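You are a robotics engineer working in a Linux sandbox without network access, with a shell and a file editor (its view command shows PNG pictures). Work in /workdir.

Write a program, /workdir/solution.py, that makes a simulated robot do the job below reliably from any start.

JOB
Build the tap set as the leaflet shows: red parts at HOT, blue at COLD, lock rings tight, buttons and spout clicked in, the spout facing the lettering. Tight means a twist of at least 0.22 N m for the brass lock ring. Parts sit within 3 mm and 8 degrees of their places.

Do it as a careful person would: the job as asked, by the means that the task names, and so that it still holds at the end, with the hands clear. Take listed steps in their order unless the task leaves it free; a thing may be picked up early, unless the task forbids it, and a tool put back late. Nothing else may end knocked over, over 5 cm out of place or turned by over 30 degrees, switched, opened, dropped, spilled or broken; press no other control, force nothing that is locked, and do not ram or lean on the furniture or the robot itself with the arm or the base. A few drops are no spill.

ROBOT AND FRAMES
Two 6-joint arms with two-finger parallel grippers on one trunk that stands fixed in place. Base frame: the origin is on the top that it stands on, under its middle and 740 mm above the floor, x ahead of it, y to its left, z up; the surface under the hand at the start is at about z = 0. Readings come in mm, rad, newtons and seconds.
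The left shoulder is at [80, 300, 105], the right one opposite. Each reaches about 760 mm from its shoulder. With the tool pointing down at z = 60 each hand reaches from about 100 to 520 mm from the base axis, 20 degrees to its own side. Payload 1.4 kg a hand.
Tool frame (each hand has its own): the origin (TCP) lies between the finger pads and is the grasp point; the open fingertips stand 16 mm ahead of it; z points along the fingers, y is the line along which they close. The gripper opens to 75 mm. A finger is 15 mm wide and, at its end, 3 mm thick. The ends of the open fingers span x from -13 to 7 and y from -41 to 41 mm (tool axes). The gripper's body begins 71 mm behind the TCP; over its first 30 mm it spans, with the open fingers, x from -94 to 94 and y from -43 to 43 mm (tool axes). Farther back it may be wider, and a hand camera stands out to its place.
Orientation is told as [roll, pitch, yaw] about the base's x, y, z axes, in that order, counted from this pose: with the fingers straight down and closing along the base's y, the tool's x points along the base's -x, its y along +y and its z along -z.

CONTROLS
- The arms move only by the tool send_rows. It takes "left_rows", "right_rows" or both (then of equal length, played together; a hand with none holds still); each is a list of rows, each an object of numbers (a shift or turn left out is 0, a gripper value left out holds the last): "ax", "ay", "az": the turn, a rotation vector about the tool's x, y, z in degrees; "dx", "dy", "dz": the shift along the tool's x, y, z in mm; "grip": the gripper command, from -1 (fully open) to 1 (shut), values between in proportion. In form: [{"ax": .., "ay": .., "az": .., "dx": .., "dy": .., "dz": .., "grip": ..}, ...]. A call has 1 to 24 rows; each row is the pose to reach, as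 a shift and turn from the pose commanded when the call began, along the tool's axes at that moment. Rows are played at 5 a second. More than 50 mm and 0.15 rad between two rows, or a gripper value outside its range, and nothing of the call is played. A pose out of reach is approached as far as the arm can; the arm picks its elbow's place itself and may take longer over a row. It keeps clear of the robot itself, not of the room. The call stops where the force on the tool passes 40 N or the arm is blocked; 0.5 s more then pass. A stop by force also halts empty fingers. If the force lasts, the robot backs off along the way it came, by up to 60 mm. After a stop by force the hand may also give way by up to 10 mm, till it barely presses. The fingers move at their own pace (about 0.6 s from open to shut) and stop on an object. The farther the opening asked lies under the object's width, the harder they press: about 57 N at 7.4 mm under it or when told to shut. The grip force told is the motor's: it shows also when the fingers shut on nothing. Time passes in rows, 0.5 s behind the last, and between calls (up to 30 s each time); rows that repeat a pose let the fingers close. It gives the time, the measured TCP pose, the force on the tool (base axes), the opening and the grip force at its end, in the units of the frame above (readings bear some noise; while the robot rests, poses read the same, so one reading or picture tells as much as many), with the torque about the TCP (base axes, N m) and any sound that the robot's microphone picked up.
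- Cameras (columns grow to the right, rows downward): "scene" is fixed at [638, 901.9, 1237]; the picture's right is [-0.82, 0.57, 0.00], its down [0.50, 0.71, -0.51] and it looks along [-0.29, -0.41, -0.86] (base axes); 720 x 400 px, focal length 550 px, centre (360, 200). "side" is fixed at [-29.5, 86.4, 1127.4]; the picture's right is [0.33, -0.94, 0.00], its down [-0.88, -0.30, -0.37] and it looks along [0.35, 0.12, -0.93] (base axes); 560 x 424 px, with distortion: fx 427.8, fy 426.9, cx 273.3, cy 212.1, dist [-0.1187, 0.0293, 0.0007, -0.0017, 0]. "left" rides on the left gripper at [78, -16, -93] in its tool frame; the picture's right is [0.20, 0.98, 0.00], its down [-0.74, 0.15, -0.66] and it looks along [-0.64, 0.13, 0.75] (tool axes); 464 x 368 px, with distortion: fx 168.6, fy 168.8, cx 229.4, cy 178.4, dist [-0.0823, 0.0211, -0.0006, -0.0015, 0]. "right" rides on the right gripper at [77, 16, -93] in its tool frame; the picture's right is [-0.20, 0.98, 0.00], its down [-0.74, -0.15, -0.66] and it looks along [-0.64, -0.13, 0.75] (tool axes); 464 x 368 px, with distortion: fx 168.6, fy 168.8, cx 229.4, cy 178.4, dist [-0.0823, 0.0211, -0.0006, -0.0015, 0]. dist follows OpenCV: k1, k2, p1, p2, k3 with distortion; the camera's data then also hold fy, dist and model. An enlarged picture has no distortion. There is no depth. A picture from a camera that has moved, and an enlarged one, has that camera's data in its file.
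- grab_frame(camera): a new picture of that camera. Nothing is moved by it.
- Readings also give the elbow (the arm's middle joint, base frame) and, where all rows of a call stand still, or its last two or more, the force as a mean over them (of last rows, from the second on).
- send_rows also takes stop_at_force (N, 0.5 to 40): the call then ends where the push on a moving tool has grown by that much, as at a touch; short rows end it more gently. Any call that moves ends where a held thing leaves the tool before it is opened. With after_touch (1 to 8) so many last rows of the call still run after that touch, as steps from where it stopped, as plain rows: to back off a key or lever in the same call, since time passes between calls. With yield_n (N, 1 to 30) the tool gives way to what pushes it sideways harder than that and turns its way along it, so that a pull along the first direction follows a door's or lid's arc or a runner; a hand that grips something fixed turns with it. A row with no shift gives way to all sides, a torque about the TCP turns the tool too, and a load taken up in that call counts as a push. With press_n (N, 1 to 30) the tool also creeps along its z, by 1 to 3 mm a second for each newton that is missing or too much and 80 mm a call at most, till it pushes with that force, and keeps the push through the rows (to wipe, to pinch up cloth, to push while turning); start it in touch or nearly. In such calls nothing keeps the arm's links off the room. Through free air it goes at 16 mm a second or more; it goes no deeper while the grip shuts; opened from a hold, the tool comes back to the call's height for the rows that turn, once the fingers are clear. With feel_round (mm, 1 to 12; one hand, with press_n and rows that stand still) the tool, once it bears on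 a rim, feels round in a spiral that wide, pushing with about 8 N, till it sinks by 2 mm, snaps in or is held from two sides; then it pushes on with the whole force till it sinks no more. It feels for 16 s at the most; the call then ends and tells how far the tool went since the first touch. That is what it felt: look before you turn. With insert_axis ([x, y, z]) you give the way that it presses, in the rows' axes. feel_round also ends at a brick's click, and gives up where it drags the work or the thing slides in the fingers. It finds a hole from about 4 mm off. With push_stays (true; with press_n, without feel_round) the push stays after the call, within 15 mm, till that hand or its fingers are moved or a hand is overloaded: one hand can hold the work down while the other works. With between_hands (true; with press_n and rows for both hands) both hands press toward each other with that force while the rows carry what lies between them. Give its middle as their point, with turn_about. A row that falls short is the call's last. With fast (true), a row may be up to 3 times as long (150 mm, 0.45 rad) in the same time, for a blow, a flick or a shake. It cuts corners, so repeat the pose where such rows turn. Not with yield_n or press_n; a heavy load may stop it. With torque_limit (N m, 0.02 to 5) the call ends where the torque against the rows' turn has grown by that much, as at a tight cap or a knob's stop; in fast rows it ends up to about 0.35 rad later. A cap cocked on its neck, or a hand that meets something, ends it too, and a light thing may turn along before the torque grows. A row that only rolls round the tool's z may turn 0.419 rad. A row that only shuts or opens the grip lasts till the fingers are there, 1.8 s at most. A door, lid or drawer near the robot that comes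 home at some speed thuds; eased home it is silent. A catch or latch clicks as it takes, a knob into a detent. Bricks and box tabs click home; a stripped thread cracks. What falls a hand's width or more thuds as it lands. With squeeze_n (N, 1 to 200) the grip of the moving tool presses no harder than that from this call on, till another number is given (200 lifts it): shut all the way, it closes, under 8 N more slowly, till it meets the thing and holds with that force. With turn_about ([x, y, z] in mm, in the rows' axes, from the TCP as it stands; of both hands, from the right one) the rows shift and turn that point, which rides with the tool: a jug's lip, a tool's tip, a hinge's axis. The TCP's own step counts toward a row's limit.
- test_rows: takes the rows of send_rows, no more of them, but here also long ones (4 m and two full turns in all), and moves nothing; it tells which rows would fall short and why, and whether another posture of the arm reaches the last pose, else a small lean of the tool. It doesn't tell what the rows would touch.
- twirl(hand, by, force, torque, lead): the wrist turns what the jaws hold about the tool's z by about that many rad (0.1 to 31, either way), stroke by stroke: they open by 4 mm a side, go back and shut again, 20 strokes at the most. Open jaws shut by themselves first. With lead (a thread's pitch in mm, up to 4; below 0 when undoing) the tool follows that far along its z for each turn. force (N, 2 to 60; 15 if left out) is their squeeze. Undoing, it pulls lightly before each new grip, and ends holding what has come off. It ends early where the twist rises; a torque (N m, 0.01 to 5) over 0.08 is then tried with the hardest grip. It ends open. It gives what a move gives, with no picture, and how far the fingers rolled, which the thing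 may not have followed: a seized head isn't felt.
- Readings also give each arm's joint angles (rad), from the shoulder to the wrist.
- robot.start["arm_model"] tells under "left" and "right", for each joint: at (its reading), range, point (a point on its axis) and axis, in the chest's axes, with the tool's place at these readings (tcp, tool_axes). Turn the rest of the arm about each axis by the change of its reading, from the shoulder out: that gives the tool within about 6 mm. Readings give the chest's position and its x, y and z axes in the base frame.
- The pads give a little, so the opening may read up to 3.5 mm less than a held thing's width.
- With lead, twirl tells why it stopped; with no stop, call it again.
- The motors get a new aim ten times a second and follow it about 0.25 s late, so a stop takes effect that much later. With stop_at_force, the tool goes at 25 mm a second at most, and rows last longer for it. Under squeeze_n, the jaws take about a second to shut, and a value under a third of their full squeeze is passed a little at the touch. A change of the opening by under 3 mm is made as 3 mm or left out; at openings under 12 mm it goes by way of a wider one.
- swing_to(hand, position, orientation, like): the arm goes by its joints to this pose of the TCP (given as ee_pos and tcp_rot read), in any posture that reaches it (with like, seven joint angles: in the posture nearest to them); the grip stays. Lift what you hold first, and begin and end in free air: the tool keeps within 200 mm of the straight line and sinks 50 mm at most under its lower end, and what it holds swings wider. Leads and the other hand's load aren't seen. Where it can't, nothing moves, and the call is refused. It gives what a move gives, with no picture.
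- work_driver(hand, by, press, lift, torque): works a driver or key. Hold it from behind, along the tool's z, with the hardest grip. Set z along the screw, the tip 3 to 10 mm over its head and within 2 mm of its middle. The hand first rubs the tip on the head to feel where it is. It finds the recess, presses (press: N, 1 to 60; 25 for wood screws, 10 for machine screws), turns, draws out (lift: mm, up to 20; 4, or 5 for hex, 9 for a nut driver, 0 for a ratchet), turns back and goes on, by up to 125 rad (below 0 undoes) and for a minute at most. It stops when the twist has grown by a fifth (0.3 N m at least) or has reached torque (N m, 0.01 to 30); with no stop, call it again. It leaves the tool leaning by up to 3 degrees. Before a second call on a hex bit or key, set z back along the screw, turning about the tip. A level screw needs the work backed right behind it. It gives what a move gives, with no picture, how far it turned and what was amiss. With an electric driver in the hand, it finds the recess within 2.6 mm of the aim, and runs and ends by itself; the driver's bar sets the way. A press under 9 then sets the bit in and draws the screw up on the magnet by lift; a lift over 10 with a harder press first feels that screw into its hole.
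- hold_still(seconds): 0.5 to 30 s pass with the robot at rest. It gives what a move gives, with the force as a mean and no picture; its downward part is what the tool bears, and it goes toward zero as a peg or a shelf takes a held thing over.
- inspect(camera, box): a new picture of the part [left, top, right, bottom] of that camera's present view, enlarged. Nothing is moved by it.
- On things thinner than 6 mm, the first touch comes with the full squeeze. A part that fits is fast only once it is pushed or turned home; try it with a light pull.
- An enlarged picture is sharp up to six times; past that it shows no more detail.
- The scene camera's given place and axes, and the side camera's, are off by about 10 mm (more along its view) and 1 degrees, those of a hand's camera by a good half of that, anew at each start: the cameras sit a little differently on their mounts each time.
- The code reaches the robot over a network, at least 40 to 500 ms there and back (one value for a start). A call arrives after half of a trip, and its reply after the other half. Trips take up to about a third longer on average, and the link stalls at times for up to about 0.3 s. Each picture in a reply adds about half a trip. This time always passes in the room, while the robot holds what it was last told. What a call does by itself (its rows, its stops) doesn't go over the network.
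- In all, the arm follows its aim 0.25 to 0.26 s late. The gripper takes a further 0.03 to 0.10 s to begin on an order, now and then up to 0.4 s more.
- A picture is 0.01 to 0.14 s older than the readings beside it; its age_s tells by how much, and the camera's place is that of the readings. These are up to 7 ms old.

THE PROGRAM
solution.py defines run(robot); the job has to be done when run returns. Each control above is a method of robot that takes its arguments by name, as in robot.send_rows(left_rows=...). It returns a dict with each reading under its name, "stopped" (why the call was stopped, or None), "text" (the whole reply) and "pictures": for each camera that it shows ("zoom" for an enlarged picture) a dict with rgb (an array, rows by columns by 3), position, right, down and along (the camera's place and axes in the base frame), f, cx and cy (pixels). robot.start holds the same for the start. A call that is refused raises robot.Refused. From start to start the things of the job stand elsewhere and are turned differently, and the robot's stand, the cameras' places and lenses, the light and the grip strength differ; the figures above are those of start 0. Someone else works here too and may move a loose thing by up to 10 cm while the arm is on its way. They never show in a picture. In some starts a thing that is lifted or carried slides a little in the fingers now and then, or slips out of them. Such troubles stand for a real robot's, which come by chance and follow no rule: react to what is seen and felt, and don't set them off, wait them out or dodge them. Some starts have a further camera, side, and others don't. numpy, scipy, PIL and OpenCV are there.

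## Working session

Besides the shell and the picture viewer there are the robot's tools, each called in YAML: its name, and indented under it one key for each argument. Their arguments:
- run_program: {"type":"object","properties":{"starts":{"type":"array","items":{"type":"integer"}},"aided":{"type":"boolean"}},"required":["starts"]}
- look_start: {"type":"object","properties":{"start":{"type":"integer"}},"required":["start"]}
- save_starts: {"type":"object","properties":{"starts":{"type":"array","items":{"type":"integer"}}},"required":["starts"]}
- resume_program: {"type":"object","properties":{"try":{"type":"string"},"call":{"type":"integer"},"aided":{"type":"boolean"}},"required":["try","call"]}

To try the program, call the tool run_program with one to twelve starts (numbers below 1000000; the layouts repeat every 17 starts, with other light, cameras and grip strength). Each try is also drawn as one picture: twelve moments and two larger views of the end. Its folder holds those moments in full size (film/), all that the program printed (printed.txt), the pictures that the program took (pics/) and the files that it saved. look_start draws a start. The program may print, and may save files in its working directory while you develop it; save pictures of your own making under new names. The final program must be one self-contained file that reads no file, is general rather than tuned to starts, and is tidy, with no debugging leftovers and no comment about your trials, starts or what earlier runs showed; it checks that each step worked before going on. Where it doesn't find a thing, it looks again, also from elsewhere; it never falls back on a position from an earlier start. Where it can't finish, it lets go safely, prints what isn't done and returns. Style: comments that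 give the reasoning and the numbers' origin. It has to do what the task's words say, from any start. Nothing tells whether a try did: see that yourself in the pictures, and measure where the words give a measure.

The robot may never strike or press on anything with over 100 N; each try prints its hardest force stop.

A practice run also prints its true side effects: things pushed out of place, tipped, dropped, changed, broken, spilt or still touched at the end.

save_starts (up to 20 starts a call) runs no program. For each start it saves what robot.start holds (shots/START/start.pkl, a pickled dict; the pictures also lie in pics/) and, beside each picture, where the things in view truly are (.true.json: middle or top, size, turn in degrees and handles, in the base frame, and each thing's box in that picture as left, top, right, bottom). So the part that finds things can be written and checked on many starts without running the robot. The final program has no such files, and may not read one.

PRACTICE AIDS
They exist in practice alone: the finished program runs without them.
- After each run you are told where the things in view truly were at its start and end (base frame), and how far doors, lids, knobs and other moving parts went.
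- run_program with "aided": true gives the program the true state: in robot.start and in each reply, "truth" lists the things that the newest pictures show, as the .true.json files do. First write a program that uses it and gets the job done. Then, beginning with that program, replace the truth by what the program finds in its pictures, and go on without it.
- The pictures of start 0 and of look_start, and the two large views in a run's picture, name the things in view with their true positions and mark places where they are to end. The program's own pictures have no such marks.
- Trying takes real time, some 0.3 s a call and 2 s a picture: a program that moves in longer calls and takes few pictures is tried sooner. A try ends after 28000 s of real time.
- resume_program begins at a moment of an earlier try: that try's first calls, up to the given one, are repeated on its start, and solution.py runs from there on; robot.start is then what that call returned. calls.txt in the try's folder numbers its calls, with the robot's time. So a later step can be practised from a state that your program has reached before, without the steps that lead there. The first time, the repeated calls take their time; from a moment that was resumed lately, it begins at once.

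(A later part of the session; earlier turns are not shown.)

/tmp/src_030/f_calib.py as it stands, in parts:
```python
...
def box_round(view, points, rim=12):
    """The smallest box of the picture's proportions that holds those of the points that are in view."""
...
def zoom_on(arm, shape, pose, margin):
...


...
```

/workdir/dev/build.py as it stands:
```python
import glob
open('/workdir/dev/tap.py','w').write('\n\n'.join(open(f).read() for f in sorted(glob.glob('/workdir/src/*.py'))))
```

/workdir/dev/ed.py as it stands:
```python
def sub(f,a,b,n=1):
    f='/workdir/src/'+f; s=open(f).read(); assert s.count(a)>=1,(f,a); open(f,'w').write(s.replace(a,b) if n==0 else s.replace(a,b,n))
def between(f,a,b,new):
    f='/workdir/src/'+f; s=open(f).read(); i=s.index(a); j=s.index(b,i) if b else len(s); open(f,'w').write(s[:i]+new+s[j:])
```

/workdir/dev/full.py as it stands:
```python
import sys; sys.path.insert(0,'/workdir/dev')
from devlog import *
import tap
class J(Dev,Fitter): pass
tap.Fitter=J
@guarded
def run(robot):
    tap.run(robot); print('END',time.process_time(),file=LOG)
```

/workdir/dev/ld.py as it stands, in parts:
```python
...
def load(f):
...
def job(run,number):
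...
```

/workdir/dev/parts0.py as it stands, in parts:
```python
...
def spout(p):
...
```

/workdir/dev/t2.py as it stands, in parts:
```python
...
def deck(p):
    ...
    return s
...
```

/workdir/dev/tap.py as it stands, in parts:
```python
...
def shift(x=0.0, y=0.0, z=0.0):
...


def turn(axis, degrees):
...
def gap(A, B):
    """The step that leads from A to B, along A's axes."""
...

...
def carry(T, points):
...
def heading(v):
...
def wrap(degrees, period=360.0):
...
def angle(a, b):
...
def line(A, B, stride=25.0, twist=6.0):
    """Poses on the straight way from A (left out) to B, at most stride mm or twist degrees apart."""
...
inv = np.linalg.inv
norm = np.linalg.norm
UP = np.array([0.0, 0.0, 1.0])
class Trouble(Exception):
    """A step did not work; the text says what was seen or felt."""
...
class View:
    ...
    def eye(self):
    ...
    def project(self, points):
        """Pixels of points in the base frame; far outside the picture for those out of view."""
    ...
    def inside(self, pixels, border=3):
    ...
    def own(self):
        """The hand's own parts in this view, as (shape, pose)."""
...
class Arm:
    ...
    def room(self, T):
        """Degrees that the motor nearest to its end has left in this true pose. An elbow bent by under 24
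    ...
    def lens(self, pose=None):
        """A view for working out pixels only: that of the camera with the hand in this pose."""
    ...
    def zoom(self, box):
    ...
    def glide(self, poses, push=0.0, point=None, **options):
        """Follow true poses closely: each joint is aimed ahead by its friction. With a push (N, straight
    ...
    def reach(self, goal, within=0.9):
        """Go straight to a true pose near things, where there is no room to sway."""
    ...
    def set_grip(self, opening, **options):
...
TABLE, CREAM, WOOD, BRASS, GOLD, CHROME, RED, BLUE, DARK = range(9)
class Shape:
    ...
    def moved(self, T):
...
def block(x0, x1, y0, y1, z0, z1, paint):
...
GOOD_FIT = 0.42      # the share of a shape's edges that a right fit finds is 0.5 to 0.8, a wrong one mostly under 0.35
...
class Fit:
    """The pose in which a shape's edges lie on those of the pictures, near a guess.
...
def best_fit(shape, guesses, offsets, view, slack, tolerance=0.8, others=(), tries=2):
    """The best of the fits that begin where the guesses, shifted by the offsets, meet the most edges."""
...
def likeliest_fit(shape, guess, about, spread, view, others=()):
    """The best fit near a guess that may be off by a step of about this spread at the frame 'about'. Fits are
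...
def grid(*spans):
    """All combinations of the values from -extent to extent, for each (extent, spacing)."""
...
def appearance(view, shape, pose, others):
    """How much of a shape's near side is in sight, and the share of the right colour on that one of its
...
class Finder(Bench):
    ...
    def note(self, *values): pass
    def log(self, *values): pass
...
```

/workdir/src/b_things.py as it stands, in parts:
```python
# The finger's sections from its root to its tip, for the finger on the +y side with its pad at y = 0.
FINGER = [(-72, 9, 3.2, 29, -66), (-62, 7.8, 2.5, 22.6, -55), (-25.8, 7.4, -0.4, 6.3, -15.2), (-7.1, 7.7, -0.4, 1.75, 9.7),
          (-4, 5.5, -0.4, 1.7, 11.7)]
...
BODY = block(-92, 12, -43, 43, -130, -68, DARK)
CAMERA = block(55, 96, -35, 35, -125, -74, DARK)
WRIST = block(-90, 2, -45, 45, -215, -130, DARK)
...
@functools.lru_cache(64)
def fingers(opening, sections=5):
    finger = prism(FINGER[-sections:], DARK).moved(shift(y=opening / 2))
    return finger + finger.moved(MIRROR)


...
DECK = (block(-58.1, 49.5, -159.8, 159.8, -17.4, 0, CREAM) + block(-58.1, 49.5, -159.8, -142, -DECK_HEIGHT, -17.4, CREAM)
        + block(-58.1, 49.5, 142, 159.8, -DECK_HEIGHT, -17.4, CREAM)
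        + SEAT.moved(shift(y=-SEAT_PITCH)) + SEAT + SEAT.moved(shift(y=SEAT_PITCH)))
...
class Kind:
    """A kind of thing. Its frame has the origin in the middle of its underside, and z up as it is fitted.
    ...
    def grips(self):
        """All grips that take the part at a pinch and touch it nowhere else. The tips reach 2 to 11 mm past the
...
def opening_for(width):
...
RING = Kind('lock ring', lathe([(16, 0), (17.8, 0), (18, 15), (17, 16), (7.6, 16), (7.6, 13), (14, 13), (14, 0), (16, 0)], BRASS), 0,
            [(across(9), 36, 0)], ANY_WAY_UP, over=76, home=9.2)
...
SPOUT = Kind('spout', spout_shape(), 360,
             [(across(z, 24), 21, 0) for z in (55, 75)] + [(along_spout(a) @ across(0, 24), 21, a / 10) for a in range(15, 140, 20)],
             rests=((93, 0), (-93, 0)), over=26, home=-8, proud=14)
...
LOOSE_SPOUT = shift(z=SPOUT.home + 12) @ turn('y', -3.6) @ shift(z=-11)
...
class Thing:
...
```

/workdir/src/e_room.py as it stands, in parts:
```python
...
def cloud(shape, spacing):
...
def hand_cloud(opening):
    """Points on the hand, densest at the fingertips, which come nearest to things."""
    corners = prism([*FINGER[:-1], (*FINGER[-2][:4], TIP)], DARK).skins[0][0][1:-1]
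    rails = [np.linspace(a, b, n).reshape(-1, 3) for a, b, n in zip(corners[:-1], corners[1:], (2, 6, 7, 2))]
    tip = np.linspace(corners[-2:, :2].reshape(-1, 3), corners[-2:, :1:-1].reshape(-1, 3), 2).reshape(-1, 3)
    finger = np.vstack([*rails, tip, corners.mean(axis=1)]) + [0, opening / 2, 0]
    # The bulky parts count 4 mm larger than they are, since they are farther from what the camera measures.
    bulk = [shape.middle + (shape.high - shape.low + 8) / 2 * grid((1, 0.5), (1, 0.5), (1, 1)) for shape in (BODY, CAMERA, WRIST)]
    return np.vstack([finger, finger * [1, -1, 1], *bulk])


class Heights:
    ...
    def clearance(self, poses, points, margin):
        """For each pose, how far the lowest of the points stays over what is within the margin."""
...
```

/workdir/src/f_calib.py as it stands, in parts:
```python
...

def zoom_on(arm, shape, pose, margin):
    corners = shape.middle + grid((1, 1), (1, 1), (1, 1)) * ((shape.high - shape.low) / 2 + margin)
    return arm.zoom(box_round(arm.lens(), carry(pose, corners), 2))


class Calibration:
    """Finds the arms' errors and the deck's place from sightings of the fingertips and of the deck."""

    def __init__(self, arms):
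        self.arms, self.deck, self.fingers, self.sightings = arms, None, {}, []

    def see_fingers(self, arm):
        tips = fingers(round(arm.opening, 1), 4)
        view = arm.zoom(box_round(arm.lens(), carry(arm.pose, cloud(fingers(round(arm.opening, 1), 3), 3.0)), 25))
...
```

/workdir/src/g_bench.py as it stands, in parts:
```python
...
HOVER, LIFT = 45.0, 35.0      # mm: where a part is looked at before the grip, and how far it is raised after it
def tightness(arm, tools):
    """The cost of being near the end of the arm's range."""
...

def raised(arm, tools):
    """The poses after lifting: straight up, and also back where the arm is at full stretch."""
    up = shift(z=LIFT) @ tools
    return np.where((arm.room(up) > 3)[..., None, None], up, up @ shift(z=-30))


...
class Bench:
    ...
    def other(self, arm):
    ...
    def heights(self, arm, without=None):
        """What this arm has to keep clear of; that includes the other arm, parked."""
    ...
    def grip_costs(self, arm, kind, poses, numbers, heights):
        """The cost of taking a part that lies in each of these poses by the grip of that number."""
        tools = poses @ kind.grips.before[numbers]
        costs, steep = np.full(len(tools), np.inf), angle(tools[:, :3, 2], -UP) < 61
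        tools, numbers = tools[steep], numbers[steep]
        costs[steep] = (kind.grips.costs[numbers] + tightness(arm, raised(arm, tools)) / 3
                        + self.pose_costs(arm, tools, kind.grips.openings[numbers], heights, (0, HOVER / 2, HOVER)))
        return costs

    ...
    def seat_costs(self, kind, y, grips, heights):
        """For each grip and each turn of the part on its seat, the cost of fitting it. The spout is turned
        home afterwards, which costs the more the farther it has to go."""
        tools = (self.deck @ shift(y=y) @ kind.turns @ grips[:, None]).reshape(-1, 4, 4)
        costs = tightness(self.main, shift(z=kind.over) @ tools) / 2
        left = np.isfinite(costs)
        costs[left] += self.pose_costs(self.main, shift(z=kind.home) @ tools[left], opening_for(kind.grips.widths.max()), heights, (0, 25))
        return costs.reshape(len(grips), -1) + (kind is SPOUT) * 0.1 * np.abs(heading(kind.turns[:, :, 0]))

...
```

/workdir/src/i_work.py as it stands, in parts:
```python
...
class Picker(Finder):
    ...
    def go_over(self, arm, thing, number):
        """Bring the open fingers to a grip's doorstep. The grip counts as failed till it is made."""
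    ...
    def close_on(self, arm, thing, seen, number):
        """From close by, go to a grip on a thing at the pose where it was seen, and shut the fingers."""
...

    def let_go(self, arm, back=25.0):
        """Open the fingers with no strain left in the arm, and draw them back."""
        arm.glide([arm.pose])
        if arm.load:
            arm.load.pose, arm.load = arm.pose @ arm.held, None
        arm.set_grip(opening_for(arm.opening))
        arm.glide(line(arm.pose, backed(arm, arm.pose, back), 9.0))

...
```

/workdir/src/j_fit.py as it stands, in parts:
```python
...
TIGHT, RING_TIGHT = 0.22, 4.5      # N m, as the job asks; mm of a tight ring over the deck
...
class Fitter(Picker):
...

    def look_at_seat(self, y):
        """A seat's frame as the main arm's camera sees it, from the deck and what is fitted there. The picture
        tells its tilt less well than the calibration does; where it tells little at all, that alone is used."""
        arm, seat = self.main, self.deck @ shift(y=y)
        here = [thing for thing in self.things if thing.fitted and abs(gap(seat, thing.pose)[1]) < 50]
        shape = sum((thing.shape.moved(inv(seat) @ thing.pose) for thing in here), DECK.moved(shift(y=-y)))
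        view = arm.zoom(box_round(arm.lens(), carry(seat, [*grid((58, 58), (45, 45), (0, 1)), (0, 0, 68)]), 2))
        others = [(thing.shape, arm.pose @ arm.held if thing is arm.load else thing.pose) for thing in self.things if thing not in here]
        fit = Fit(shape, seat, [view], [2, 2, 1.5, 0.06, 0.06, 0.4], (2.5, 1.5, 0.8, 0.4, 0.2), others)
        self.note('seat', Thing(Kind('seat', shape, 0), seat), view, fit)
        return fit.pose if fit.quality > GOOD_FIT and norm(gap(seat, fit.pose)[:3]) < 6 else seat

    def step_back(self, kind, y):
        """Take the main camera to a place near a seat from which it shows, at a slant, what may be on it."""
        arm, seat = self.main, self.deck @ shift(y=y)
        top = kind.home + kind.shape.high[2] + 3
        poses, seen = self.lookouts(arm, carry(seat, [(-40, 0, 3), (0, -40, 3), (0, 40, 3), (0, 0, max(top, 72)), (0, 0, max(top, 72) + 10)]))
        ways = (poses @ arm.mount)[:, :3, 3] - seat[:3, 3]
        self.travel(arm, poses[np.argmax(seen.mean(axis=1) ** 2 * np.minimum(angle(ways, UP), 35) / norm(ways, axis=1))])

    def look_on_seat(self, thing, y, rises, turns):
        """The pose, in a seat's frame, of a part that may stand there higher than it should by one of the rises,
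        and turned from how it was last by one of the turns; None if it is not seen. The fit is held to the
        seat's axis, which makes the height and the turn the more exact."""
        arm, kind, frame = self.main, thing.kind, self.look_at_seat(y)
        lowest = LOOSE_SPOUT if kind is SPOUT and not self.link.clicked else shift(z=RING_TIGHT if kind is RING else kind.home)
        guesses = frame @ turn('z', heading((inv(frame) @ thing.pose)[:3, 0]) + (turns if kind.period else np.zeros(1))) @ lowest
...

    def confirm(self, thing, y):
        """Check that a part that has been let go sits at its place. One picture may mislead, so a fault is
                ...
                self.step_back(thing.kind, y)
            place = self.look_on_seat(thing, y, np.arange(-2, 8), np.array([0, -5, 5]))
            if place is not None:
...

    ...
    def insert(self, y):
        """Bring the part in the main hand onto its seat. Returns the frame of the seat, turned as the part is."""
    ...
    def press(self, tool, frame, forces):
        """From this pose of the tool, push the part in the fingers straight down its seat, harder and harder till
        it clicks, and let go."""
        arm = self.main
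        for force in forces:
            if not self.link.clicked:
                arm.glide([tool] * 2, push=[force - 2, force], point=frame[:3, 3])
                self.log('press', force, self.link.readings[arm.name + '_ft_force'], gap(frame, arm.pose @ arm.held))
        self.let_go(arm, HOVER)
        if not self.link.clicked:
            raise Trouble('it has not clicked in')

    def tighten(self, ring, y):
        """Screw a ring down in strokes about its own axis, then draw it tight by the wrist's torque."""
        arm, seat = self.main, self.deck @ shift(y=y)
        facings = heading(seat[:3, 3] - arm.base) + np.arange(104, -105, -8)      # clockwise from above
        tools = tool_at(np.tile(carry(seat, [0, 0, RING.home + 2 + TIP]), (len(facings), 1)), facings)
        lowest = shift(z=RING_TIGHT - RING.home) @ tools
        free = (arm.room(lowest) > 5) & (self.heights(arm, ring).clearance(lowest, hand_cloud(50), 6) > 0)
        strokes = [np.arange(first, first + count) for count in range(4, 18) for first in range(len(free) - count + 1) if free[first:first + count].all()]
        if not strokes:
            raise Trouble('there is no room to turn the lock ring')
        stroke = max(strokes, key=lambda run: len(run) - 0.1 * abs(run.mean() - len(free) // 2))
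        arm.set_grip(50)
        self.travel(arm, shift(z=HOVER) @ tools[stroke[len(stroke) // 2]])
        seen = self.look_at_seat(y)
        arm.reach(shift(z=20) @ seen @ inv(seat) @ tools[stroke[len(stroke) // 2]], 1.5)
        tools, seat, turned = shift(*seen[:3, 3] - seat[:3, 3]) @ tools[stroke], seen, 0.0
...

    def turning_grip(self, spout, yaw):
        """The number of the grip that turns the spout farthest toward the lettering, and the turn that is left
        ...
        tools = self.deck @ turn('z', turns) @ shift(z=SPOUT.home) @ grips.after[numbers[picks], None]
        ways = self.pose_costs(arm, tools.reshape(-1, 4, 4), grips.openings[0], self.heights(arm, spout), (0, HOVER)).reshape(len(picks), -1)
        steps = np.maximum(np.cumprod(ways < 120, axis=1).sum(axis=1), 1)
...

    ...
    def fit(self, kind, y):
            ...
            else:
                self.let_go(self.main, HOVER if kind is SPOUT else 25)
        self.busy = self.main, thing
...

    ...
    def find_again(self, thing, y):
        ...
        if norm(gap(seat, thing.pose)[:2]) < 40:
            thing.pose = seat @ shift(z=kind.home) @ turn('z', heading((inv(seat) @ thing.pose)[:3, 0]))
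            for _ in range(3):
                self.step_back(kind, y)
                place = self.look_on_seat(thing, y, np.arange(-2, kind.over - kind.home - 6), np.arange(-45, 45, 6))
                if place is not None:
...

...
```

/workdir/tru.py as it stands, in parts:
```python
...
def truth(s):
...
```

View /workdir/view/a.png

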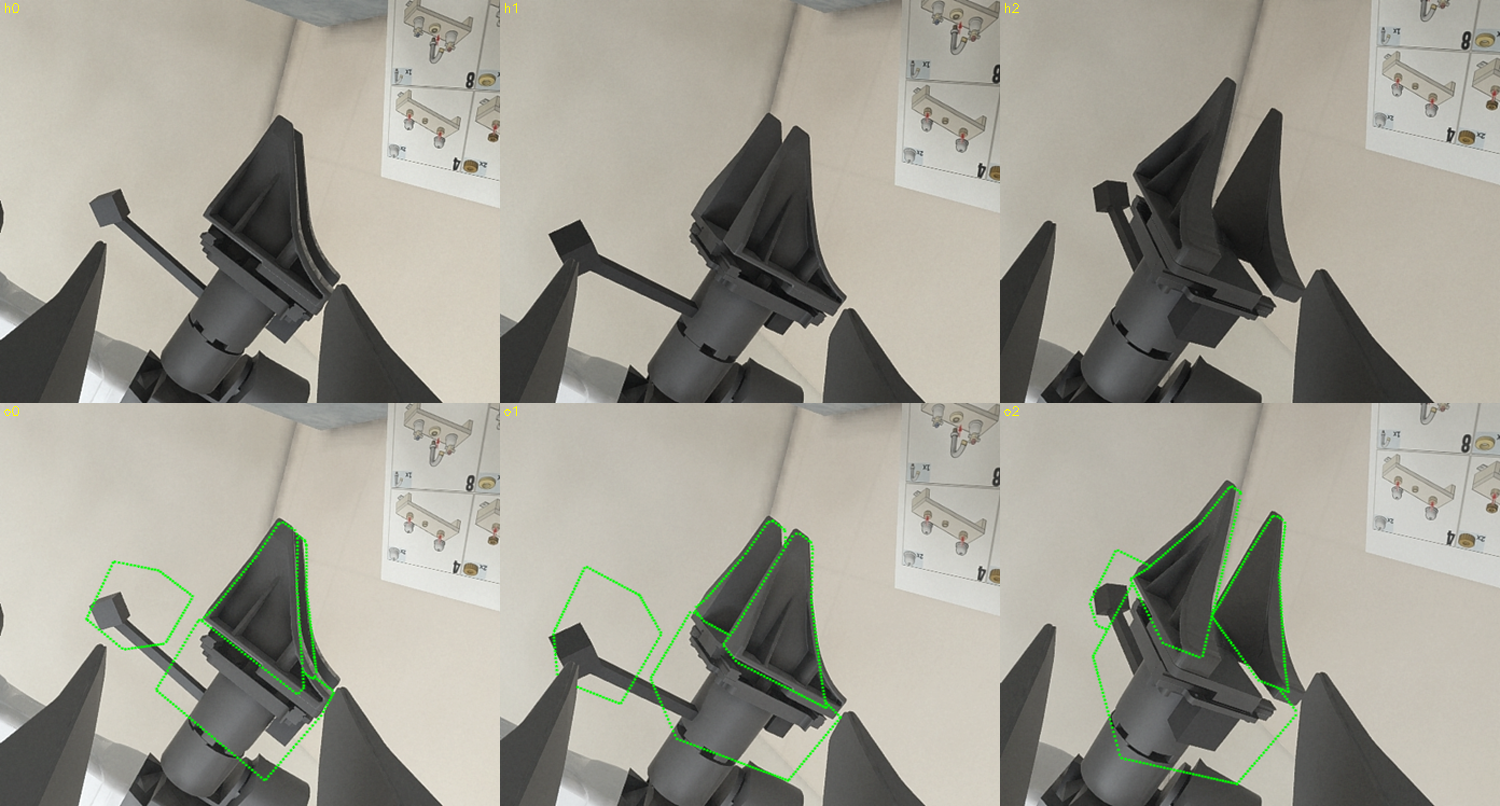

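```bash
cd /workdir && python3 -c "
from tru import truth
print([(t['name'],t.get('size')) for t in truth(9) if 'spout' in t['name']])" && python3 - <<'E'
import sys; sys.path.insert(0,'dev')
from ed import *
between('b_things.py',"FINGER = [","TIP =","""FINGER = [(-92, 9, 3.2, 29, -66), (-92, 8.2, 2.8, 25, -58), (-62, 7.8, 2.5, 22.6, -55), (-25.8, 7.4, -0.4, 6.3, -15.2),
          (-7.1, 7.7, -0.4, 1.75, 9.7), (-4, 5.5, -0.4, 1.7, 11.7)]
""")
sub('b_things.py',"def fingers(opening, sections=5):","def fingers(opening, sections=len(FINGER)):")
sub('b_things.py',"CAMERA = block(55, 96, -35, 35, -125, -74, DARK)","CAMERA = block(64, 100, -32, 32, -120, -82, DARK)")
sub('e_room.py',"(2, 6, 7, 2))]","(1, 2, 6, 7, 2))]")
sub('b_things.py',"21, a / 10) for a","21, a / 4) for a")
between('f_calib.py',"def zoom_on","class Calibration",'''def zoom_on(arm, shape, poses, margin):
    """An enlarged picture that holds a shape in any of these poses, with a margin in mm."""
    points = carry(poses, cloud(shape, shape.radius / 6)).reshape(-1, 1, 3)
    return arm.zoom(box_round(arm.lens(), (points + margin * np.vstack([np.eye(3), -np.eye(3)])).reshape(-1, 3), 6))


''')
sub('g_bench.py',"""        costs[steep] = (kind.grips.costs[numbers] + tightness(arm, raised(arm, tools)) / 3
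""","""        far = np.maximum(norm(tools[:, :2, 3] - arm.base[:2], axis=1) - 520, 0)      # friction spoils fine moves out there
        costs[steep] = (kind.grips.costs[numbers] + 0.4 * far + tightness(arm, raised(arm, tools)) / 3
""")
sub('g_bench.py',"opening_for(kind.grips.widths.max()), heights, (0, 25))","seat_opening(kind), heights, (0, 25))")
sub('g_bench.py',"def raised(arm, tools):",'''def seat_opening(kind):
    """How wide the fingers open to let a part go on its seat. The spout then leans over by some 7 mm."""
    return 55.0 if kind is SPOUT else opening_for(kind.grips.widths.max())


def raised(arm, tools):''')
sub('i_work.py','''    def let_go(self, arm, back=25.0):''','''    def let_go(self, arm, back, opening=0.0):''')
sub('i_work.py',"arm.set_grip(opening_for(arm.opening))","arm.set_grip(max(opening_for(arm.opening), opening))")
between('j_fit.py','    def look_at_seat','    def step_back','''    def look_at_seat(self, y):
        """A seat's frame as the main arm's camera sees it, from the deck and what is fitted there: close round the
        seat, or else farther along. The picture tells the tilt less well than the calibration does; where it
        tells little at all, that alone is used."""
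        arm, seat = self.main, self.deck @ shift(y=y)
        for span in (45, 135):
            here = [thing for thing in self.things if thing.fitted and abs(gap(seat, thing.pose)[1]) < span]
            shape = sum((thing.shape.moved(inv(seat) @ thing.pose) for thing in here), DECK.moved(shift(y=-y)))
            points = carry(seat, [*grid((58, 14.5), (span, 15), (0, 1)), (0, 0, 68)])
            if arm.lens().inside(arm.lens().project(points)).mean() > 0.2:
                view = arm.zoom(box_round(arm.lens(), points, 2))
                others = [(thing.shape, arm.pose @ arm.held if thing is arm.load else thing.pose) for thing in self.things if thing not in here]
                fit = Fit(shape, seat, [view], [2, 2, 1.5, 0.06, 0.06, 0.4], (2.5, 1.5, 0.8, 0.4, 0.2), others)
                self.note('seat', Thing(Kind('seat', shape, 0), seat), view, fit)
                if fit.quality > GOOD_FIT and norm(gap(seat, fit.pose)[:3]) < 6:
                    return fit.pose
        return seat

''')
between('j_fit.py','    def look_on_seat','    def confirm','''    def look_on_seat(self, thing, frame, rise, spin):
        """The pose, in a seat's frame, of a part that may stand there up to 'rise' mm higher than it should, and up
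        to 'spin' degrees turned from how it was last; None if it is not seen. The fit is held to the seat's
        axis, which makes the height and the turn the more exact."""
        arm, kind = self.main, thing.kind
        lowest = LOOSE_SPOUT if kind is SPOUT and not self.link.clicked else shift(z=RING_TIGHT if kind is RING else kind.home)
        turned = frame @ turn('z', heading((inv(frame) @ thing.pose)[:3, 0]))
        guesses = turned @ turn('z', grid((spin * bool(kind.period), 5))[:, 0]) @ lowest
        view = zoom_on(arm, kind.shape, np.concatenate([guesses, shift(z=rise) @ guesses]), 6)
        others = [(DECK, frame @ shift(y=-gap(self.deck, frame)[1]))] + [(other.shape, other.pose) for other in self.things if other.fitted]
        if kind is SPOUT:      # it may be cocked any way about the seat's rim
            fit = likeliest_fit(kind.shape, turned @ lowest, turned @ shift(z=8), np.array([0.5, 0.5, rise / 4, 2.5, 2.5, spin / 2]), view, others)
        else:
            fit = best_fit(kind.shape, guesses, np.outer(np.arange(-2, rise), UP), view, [0.3, 0.3, 2, 1.5, 1.5, 5], others=others, tries=3)
        self.note('on', Thing(kind, turned @ lowest), view, fit)
        if fit.quality > GOOD_FIT and appearance(view, kind.shape, fit.pose, others + view.own())[1] > 0.3:
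            return inv(frame) @ fit.pose
        return None

''')
sub('j_fit.py',"self.look_on_seat(thing, y, np.arange(-2, 8), np.array([0, -5, 5]))","self.look_on_seat(thing, self.look_at_seat(y), 8, 8)")
sub('j_fit.py',"self.look_on_seat(thing, y, np.arange(-2, kind.over - kind.home - 6), np.arange(-45, 45, 6))","self.look_on_seat(thing, self.look_at_seat(y), kind.over - kind.home - 6, 45)")
sub('j_fit.py',"            thing.pose = seat @ shift(z=kind.home) @ turn('z', heading((inv(seat) @ thing.pose)[:3, 0]))\n","            thing.pose = seat @ shift(z=kind.home) @ turn('z', heading((inv(seat) @ thing.pose)[:3, 0]))\n")
sub('j_fit.py',"""        free = (arm.room(lowest) > 5) & (self.heights(arm, ring).clearance(lowest, hand_cloud(50), 6) > 0)
""","""        heights, points = self.heights(arm, ring), hand_cloud(50)
        free = (arm.room(lowest) > 5) & (heights.clearance(lowest, points, 6) > 0) & (heights.clearance(lowest, points[points[:, 2] < -30], 14) > 12)
""")
between('j_fit.py','        arm = self.main\n        for _ in range(5):','    def turning_grip','''        arm = self.main
        for _ in range(5):
            yaw = heading((inv(self.deck) @ spout.pose)[:3, 0])
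            spout.pose = self.deck @ turn('z', yaw) @ LOOSE_SPOUT
            number, end = self.turning_grip(spout, yaw)
            self.go_over(arm, spout, number)
            frame = self.look_at_seat(0.0)
            place = self.look_on_seat(spout, frame, 8, 15)
            if place is None:
                raise Trouble('the spout is not seen on its seat')
            self.close_on(arm, spout, frame @ place, number)
            # It clicks in only if it is upright within a degree or so.
            turns = np.linspace(yaw + wrap(heading(place[:3, 0]) - yaw), end, int(abs(yaw - end) / 5) + 2)
            self.log('turn spout', yaw, turns[0], end, gap(turn('z', turns[0]) @ LOOSE_SPOUT, place), SPOUT.grips.after[number, :3, 3])
            tools = frame @ turn('z', turns) @ shift(z=max(place[2, 3], SPOUT.home + 2)) @ inv(arm.held)
            arm.glide([*line(arm.pose, tools[0], 2.5, 1.5), *tools[1:]])
            if end == 0:
                home = frame @ shift(z=SPOUT.home) @ inv(arm.held)
                arm.reach(shift(z=2) @ home, 0.6)
                return self.press(home, frame, (8, 13, 18, 23, 28, 33))
            self.let_go(arm, HOVER, seat_opening(SPOUT))
        raise Trouble('the spout cannot be turned to the lettering')

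''')
sub('j_fit.py',"tools.reshape(-1, 4, 4), grips.openings[0], self","tools.reshape(-1, 4, 4), seat_opening(SPOUT), self")
sub('j_fit.py',"self.let_go(self.main, HOVER if kind is SPOUT else 25)","self.let_go(self.main, HOVER if kind is SPOUT else 25, seat_opening(kind))")
sub('j_fit.py',"""        self.let_go(arm, HOVER)
        if not self.link.clicked:""","""        self.let_go(arm, HOVER, seat_opening(arm.load.kind))
        if not self.link.clicked:""")
E
python3 dev/build.py; cat > /tmp/t.py <<'E'
import sys,time; sys.path.insert(0,'/workdir/dev')
from ld import *
fs=[]
for n in (155,160,162,165,169):
    j,D,v=job('034_start4',n); t=time.time()
    others=[(DECK,j.deck)]+[(t.shape,t.pose) for t in j.things if t.fitted and t.kind is not SPOUT]
    turned=j.deck@turn('z',-140)
    f=likeliest_fit(SPOUT.shape,turned@LOOSE_SPOUT,turned@shift(z=8),np.array([1,1,2,2.5,2.5,7.5]),v,others)
    p=inv(j.deck)@f.pose; print(n,'%.2f'%f.quality,heading(p[:3,0]).round(1),angle(p[:3,2],UP).round(1),carry(f.pose,SPOUT.shape.middle).round(1),'%.0fs'%(time.time()-t))
E
python3 /tmp/t.py
```

```text
[('gold spout collar', [54.0, 54.0, 14.0]), ('silver spout', [33.0, 108.0, 133.0])]
155 0.41 -138.7 7.2 [ 370.2 -270.8  108.6] 5s
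160 0.56 -143.3 7.7 [ 374.4 -270.4  119.2] 2s
162 0.56 -143.3 7.5 [ 372.3 -271.4  118.8] 2s
165 0.49 -156.1 9.3 [ 378.2 -277.9  117.6] 5s
169 0.43 -144.0 9.1 [ 375.5 -271.9  107.2] 5s
```

```bash
cd /workdir && python3 - <<'E'
import sys; sys.path.insert(0,'dev')
from ed import *
sub('j_fit.py',"        arm = self.main\n        for _ in range(5):\n            yaw","        arm = self.main\n        for left in range(5, -1, -1):\n            yaw")
sub('j_fit.py',"""            self.log('turn spout', yaw, turns[0], end, gap(turn('z', turns[0]) @ LOOSE_SPOUT, place), SPOUT""","""            cocked = norm(gap(turn('z', turns[0]) @ LOOSE_SPOUT, place)[2:5]) > 3      # then its turn is seen less well
            self.log('turn spout', yaw, turns[0], end, gap(turn('z', turns[0]) @ LOOSE_SPOUT, place), SPOUT""")
sub('j_fit.py',"            if end == 0:\n","            if end == 0 and not (cocked and left > 2):\n")
sub('j_fit.py',"""            fit = likeliest_fit(kind.shape, turned @ lowest, turned""","""            fit = likeliest_fit(kind.shape, shift(z=rise / 8) @ turned @ lowest, turned""")
sub('j_fit.py',"""        if fit.quality > GOOD_FIT and appearance(view, kind.shape, fit.pose, others + view.own())[1] > 0.3:
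            return inv(frame) @ fit.pose
        return None
""","""        place = inv(frame) @ fit.pose
        plausible = place[2, 3] > lowest[2, 3] - 4 and appearance(view, kind.shape, fit.pose, others + view.own())[1] > 0.3
        return place if plausible and fit.quality > GOOD_FIT else None
""")
E
python3 dev/build.py; cp dev/full.py solution.py
```

```text
(no output)
```

run_program:
  starts: [0,4,15,11,10,14]
  aided: true

```text
start 0: the program ran to its end; ended at 1343 s after 1270 calls; force stops 0; side effects: none; picture: runs/036_start0/film.png
truly, at the start (base frame, mm): red valve middle [408.0, 296.0, 38.0], turned -75.0 degrees; silver bell cover middle [196.0, 299.0, 19.0], turned 8.0 degrees; gold cross handle middle [221.0, -167.0, 11.0], turned -112.0 degrees; blue valve middle [121.0, 463.0, 38.0], turned 43.0 degrees; silver bell cover middle [314.0, -90.0, 19.0], turned 147.0 degrees; gold cross handle middle [223.0, -69.0, 11.0], turned -10.0 degrees; gold spout collar middle [613.0, 480.0, 7.0], turned 3.0 degrees; brass lock ring middle [361.0, 613.0, 8.0], turned 37.0 degrees; red button middle [118.0, 378.0, 6.0], turned 78.0 degrees; brass lock ring middle [233.0, 543.0, 8.0], turned -80.0 degrees; blue button middle [121.0, 122.0, 6.0], turned -175.0 degrees; silver spout middle [406.0, 413.0, 14.0], turned 96.0 degrees; valve block middle [294.0, 455.0, 13.0], turned -90.0 degrees; tap set leaflet middle [560.0, 102.0, 133.0], turned -88.0 degrees
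truly, at the end (base frame, mm): red valve middle [289.0, 300.0, 86.0], turned -90.0 degrees; silver bell cover middle [289.0, 300.0, 75.0], turned -8.0 degrees; gold cross handle middle [289.0, 100.0, 105.0], turned 0.0 degrees; blue valve middle [289.0, 100.0, 86.0], turned 0.0 degrees; silver bell cover middle [289.0, 101.0, 75.0], turned 129.0 degrees; gold cross handle middle [289.0, 301.0, 105.0], turned 90.0 degrees; gold spout collar middle [290.0, 200.0, 63.0], turned -31.0 degrees; brass lock ring middle [289.0, 100.0, 69.0], turned -61.0 degrees; red button middle [289.0, 300.0, 122.0], turned -173.0 degrees; brass lock ring middle [289.0, 300.0, 69.0], turned -149.0 degrees; blue button middle [289.0, 100.0, 122.0], turned -159.0 degrees; silver spout middle [252.0, 200.0, 116.0], turned -90.0 degrees; valve block middle [294.0, 455.0, 13.0], turned -90.0 degrees
bell cover: the left arm stopped: stopped in row 6 (left hand): the held thing left the tool; the commanded pose is now the measured one
bell cover: the left arm stopped: stopped in row 4 (left hand): the held thing left the tool; the commanded pose is now the measured one
spout: the spout is not seen on its seat
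spout: the spout is not seen on its seat
The tap set is built.

start 4: the program ran to its end; ended at 1280 s after 865 calls; force stops 0; side effects: none; picture: runs/036_start4/film.png
truly, at the start (base frame, mm): red valve middle [378.0, 172.0, 38.0], turned -134.0 degrees; silver bell cover middle [155.0, -507.0, 19.0], turned 120.0 degrees; gold cross handle middle [506.0, -594.0, 11.0], turned 55.0 degrees; blue valve middle [252.0, -388.0, 38.0], turned 50.0 degrees; silver bell cover middle [315.0, -556.0, 19.0], turned 134.0 degrees; gold cross handle middle [311.0, -679.0, 11.0], turned -101.0 degrees; gold spout collar middle [177.0, 60.0, 7.0], turned -168.0 degrees; brass lock ring middle [189.0, 136.0, 8.0], turned -95.0 degrees; red button middle [145.0, -206.0, 6.0], turned -70.0 degrees; brass lock ring middle [354.0, 55.0, 8.0], turned -17.0 degrees; blue button middle [253.0, -213.0, 6.0], turned -129.0 degrees; silver spout middle [476.0, 8.0, 14.0], turned 50.0 degrees; tap set leaflet middle [629.0, -317.0, 133.0], turned -89.0 degrees; valve block middle [353.0, -33.0, 13.0], turned -86.0 degrees
truly, at the end (base frame, mm): red valve middle [339.0, -200.0, 86.0], turned -180.0 degrees; silver bell cover middle [339.0, -401.0, 75.0], turned 138.0 degrees; gold cross handle middle [340.0, -200.0, 105.0], turned 90.0 degrees; blue valve middle [339.0, -400.0, 86.0], turned 90.0 degrees; silver bell cover middle [340.0, -200.0, 75.0], turned -166.0 degrees; gold cross handle middle [339.0, -400.0, 105.0], turned -90.0 degrees; gold spout collar middle [340.0, -300.0, 63.0], turned 121.0 degrees; brass lock ring middle [339.0, -400.0, 69.0], turned -147.0 degrees; red button middle [339.0, -200.0, 122.0], turned 82.0 degrees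; brass lock ring middle [339.0, -200.0, 69.0], turned -68.0 degrees; blue button middle [339.0, -400.0, 122.0], turned -154.0 degrees; silver spout middle [302.0, -300.0, 116.0], turned -90.0 degrees; valve block middle [353.0, -33.0, 13.0], turned -86.0 degrees
bell cover: the bell cover sits too badly in the fingers to be fitted
spout: the fingers met something on their way to the spout
The tap set is built.

start 15: the program ran to its end; ended at 574 s after 465 calls; force stops 0; side effects: none; picture: runs/036_start15/film.png
truly, at the start (base frame, mm): red valve middle [218.0, 205.0, 38.0], turned 20.0 degrees; silver bell cover middle [217.0, -433.0, 19.0], turned 169.0 degrees; gold cross handle middle [87.0, -626.0, 11.0], turned -61.0 degrees; blue valve middle [9.0, -122.0, 38.0], turned 21.0 degrees; silver bell cover middle [244.0, -559.0, 19.0], turned 166.0 degrees; gold cross handle middle [322.0, -260.0, 11.0], turned -133.0 degrees; gold spout collar middle [378.0, 91.0, 7.0], turned 115.0 degrees; brass lock ring middle [-19.0, 207.0, 8.0], turned 46.0 degrees; red button middle [122.0, -127.0, 6.0], turned 16.0 degrees; brass lock ring middle [162.0, 180.0, 8.0], turned 62.0 degrees; blue button middle [159.0, -238.0, 6.0], turned 140.0 degrees; silver spout middle [262.0, -9.0, 72.0], turned -2.0 degrees; tap set leaflet middle [518.0, -198.0, 133.0], turned -95.0 degrees; valve block middle [199.0, 33.0, 13.0], turned -92.0 degrees
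truly, at the end (base frame, mm): red valve middle [239.0, -100.0, 86.0], turned 0.0 degrees; silver bell cover middle [217.0, -433.0, 19.0], turned 169.0 degrees; gold cross handle middle [87.0, -626.0, 11.0], turned -61.0 degrees; blue valve middle [239.0, -300.0, 86.0], turned 90.0 degrees; silver bell cover middle [244.0, -559.0, 19.0], turned 166.0 degrees; gold cross handle middle [322.0, -260.0, 11.0], turned -133.0 degrees; gold spout collar middle [378.0, 91.0, 7.0], turned 115.0 degrees; brass lock ring middle [-19.0, 207.0, 8.0], turned 46.0 degrees; red button middle [122.0, -127.0, 6.0], turned 16.0 degrees; brass lock ring middle [239.0, -100.0, 73.0], turned 33.0 degrees; blue button middle [159.0, -238.0, 6.0], turned 140.0 degrees; silver spout middle [262.0, -9.0, 72.0], turned -2.0 degrees; valve block middle [199.0, 33.0, 13.0], turned -92.0 degrees
lock ring: the right arm cannot get there
lock ring: there is no room to turn the lock ring
lock ring: there is no room to turn the lock ring
lock ring: there is no room to turn the lock ring
lock ring: there is no room to turn the lock ring
lock ring: there is no room to turn the lock ring
lock ring: there is no room to turn the lock ring
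lock ring: there is no room to turn the lock ring
Not done: the lock ring is not fitted, nor is any part that comes after it.

start 11: the program ran to its end; ended at 1253 s after 879 calls; force stops 0; side effects: none; picture: runs/036_start11/film.png
truly, at the start (base frame, mm): red valve middle [133.0, -234.0, 38.0], turned -38.0 degrees; silver bell cover middle [183.0, -586.0, 19.0], turned -167.0 degrees; gold cross handle middle [502.0, -705.0, 11.0], turned 87.0 degrees; blue valve middle [191.0, -16.0, 38.0], turned -179.0 degrees; silver bell cover middle [522.0, -559.0, 19.0], turned 139.0 degrees; gold cross handle middle [135.0, -414.0, 11.0], turned 25.0 degrees; gold spout collar middle [205.0, 70.0, 7.0], turned -13.0 degrees; brass lock ring middle [111.0, 47.0, 8.0], turned 85.0 degrees; red button middle [175.0, -174.0, 6.0], turned 10.0 degrees; brass lock ring middle [356.0, 40.0, 8.0], turned 118.0 degrees; blue button middle [268.0, -322.0, 6.0], turned -102.0 degrees; silver spout middle [441.0, -70.0, 27.0], turned 10.0 degrees; tap set leaflet middle [623.0, -239.0, 133.0], turned -90.0 degrees; valve block middle [356.0, -66.0, 13.0], turned -95.0 degrees
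truly, at the end (base frame, mm): red valve middle [339.0, -200.0, 86.0], turned -90.0 degrees; silver bell cover middle [338.0, -400.0, 75.0], turned -172.0 degrees; gold cross handle middle [339.0, -400.0, 105.0], turned 90.0 degrees; blue valve middle [339.0, -400.0, 86.0], turned 90.0 degrees; silver bell cover middle [339.0, -200.0, 75.0], turned 175.0 degrees; gold cross handle middle [339.0, -200.0, 105.0], turned -90.0 degrees; gold spout collar middle [205.0, 70.0, 7.0], turned -13.0 degrees; brass lock ring middle [339.0, -400.0, 69.0], turned -30.0 degrees; red button middle [339.0, -200.0, 122.0], turned 34.0 degrees; brass lock ring middle [339.0, -200.0, 69.0], turned 71.0 degrees; blue button middle [268.0, -322.0, 6.0], turned -102.0 degrees; silver spout middle [441.0, -70.0, 27.0], turned 10.0 degrees
cross handle: the cross handle is not where it was
blue button: neither hand can take the blue button where it lies
blue button: neither hand can take the blue button where it lies
blue button: neither hand can take the blue button where it lies
blue button: neither hand can take the blue button where it lies
blue button: neither hand can take the blue button where it lies
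blue button: neither hand can take the blue button where it lies
blue button: neither hand can take the blue button where it lies
blue button: neither hand can take the blue button where it lies
Not done: the blue button is not fitted, nor is any part that comes after it.

start 10: the program ran to its end; ended at 1429 s after 938 calls; force stops 0; side effects: none; picture: runs/036_start10/film.png
truly, at the start (base frame, mm): red valve middle [317.0, 261.0, 38.0], turned 4.0 degrees; silver bell cover middle [178.0, -365.0, 19.0], turned 45.0 degrees; gold cross handle middle [402.0, -511.0, 11.0], turned -131.0 degrees; blue valve middle [402.0, -146.0, 38.0], turned 103.0 degrees; silver bell cover middle [165.0, -270.0, 19.0], turned 19.0 degrees; gold cross handle middle [349.0, -640.0, 11.0], turned 152.0 degrees; gold spout collar middle [156.0, 111.0, 7.0], turned -90.0 degrees; brass lock ring middle [443.0, 171.0, 8.0], turned -127.0 degrees; red button middle [243.0, -139.0, 6.0], turned -135.0 degrees; brass lock ring middle [420.0, 251.0, 8.0], turned 79.0 degrees; blue button middle [183.0, -190.0, 6.0], turned 73.0 degrees; silver spout middle [390.0, 81.0, 28.0], turned -127.0 degrees; tap set leaflet middle [585.0, -215.0, 133.0], turned -95.0 degrees; valve block middle [345.0, 50.0, 13.0], turned -90.0 degrees
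truly, at the end (base frame, mm): red valve middle [339.0, -100.0, 86.0], turned -90.0 degrees; silver bell cover middle [340.0, -300.0, 75.0], turned 123.0 degrees; gold cross handle middle [340.0, -100.0, 105.0], turned -90.0 degrees; blue valve middle [339.0, -300.0, 86.0], turned 90.0 degrees; silver bell cover middle [339.0, -100.0, 75.0], turned 79.0 degrees; gold cross handle middle [339.0, -300.0, 105.0], turned -90.0 degrees; gold spout collar middle [339.0, -200.0, 63.0], turned -150.0 degrees; brass lock ring middle [339.0, -100.0, 69.0], turned -173.0 degrees; brass lock ring middle [339.0, -300.0, 69.0], turned -56.0 degrees; blue button middle [339.0, -300.0, 122.0], turned 45.0 degrees; silver spout middle [302.0, -200.0, 116.0], turned -91.0 degrees; valve block middle [345.0, 50.0, 13.0], turned -90.0 degrees
bell cover: the bell cover is not where it was
The tap set is built.

start 14: the program ran to its end; ended at 1382 s after 946 calls; force stops 0; side effects: none; picture: runs/036_start14/film.png
truly, at the start (base frame, mm): red valve middle [395.0, 135.0, 38.0], turned 14.0 degrees; silver bell cover middle [147.0, -241.0, 19.0], turned -5.0 degrees; gold cross handle middle [372.0, -517.0, 11.0], turned -38.0 degrees; blue valve middle [227.0, 195.0, 38.0], turned 139.0 degrees; silver bell cover middle [476.0, -424.0, 19.0], turned 40.0 degrees; gold cross handle middle [176.0, -457.0, 11.0], turned 90.0 degrees; gold spout collar middle [464.0, 167.0, 7.0], turned -94.0 degrees; brass lock ring middle [208.0, 269.0, 8.0], turned -139.0 degrees; red button middle [153.0, -20.0, 6.0], turned -17.0 degrees; brass lock ring middle [371.0, 217.0, 8.0], turned 81.0 degrees; blue button middle [223.0, -181.0, 6.0], turned -76.0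 degrees; silver spout middle [425.0, 47.0, 18.0], turned -49.0 degrees; valve block middle [313.0, 75.0, 13.0], turned -83.0 degrees; tap set leaflet middle [594.0, -107.0, 133.0], turned -95.0 degrees
truly, at the end (base frame, mm): red valve middle [339.0, -100.0, 86.0], turned 1.0 degrees; silver bell cover middle [339.0, -100.0, 75.0], turned -50.0 degrees; gold cross handle middle [339.0, -301.0, 105.0], turned 0.0 degrees; blue valve middle [339.0, -300.0, 86.0], turned 90.0 degrees; silver bell cover middle [339.0, -300.0, 75.0], turned 55.0 degrees; gold cross handle middle [339.0, -100.0, 105.0], turned -180.0 degrees; gold spout collar middle [340.0, -200.0, 63.0], turned 100.0 degrees; brass lock ring middle [339.0, -300.0, 69.0], turned 139.0 degrees; red button middle [339.0, -100.0, 122.0], turned -60.0 degrees; brass lock ring middle [339.0, -100.0, 69.0], turned -97.0 degrees; blue button middle [339.0, -300.0, 122.0], turned -85.0 degrees; silver spout middle [302.0, -200.0, 116.0], turned -91.0 degrees; valve block middle [313.0, 75.0, 13.0], turned -83.0 degrees
The tap set is built.
```

```bash
cd /workdir; wc -l src/*.py; cat dev/lg.sh; dev/lg.sh 036 15 11 | cut -c1-220 | head -150
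```

```text
   454 src/a_core.py
    99 src/b_shapes.py
   153 src/b_things.py
   181 src/c_fit.py
    51 src/d_colour.py
   112 src/e_room.py
    75 src/f_calib.py
   120 src/f_search.py
   204 src/g_bench.py
   266 src/h_find.py
   160 src/i_work.py
   326 src/j_fit.py
  2201 total
#!/bin/bash
# lg.sh run [starts]: short account of each try
r=$1; shift
for d in $(ls -d /workdir/runs/${r}_start* | sort -t t -k3 -n); do s=${d##*start}; [ -n "$1" ] && [[ ! " $* " =~ " $s " ]] && continue
echo "== $s"; grep -E "TROUBLE|NO LOOK|>> |Error|END|turn spout|MOVED (valve block|tap set)" $d/log.txt | grep -v -E "torque grew|'heard': 'snap'" | cut -c1-220 | head -${N:-14}; done
== 11
 962 TROUBLE the cross handle is not where it was
1081 TROUBLE neither hand can take the blue button where it lies
1107 TROUBLE neither hand can take the blue button where it lies
1128 TROUBLE neither hand can take the blue button where it lies
1148 TROUBLE neither hand can take the blue button where it lies
1166 TROUBLE neither hand can take the blue button where it lies
1188 TROUBLE neither hand can take the blue button where it lies
1210 TROUBLE neither hand can take the blue button where it lies
1232 TROUBLE neither hand can take the blue button where it lies
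END 135.681927163
== 15
 444 >> send_rows {'right hand out of reach, approached as far as the arm can': 'row 3 (row 3: the arm would meet the other arm; short by 11.0 mm and 0.0 rad)'}
 444 TROUBLE the right arm cannot get there
 449 >> send_rows {'right hand out of reach, approached as far as the arm can': 'row 5 (row 5: the arm would meet the other arm; short by 6.0 mm and 0.017 rad)'}
 452 >> send_rows {'right hand out of reach, approached as far as the arm can': 'row 1 (row 1: the arm would meet the other arm; short by 34.0 mm and 0.052 rad)'}
 452 NO LOOK the right arm cannot get there
 505 TROUBLE there is no room to turn the lock ring
 513 TROUBLE there is no room to turn the lock ring
 522 TROUBLE there is no room to turn the lock ring
 532 TROUBLE there is no room to turn the lock ring
 541 TROUBLE there is no room to turn the lock ring
 550 TROUBLE there is no room to turn the lock ring
 559 TROUBLE there is no room to turn the lock ring
END 99.232794801
```

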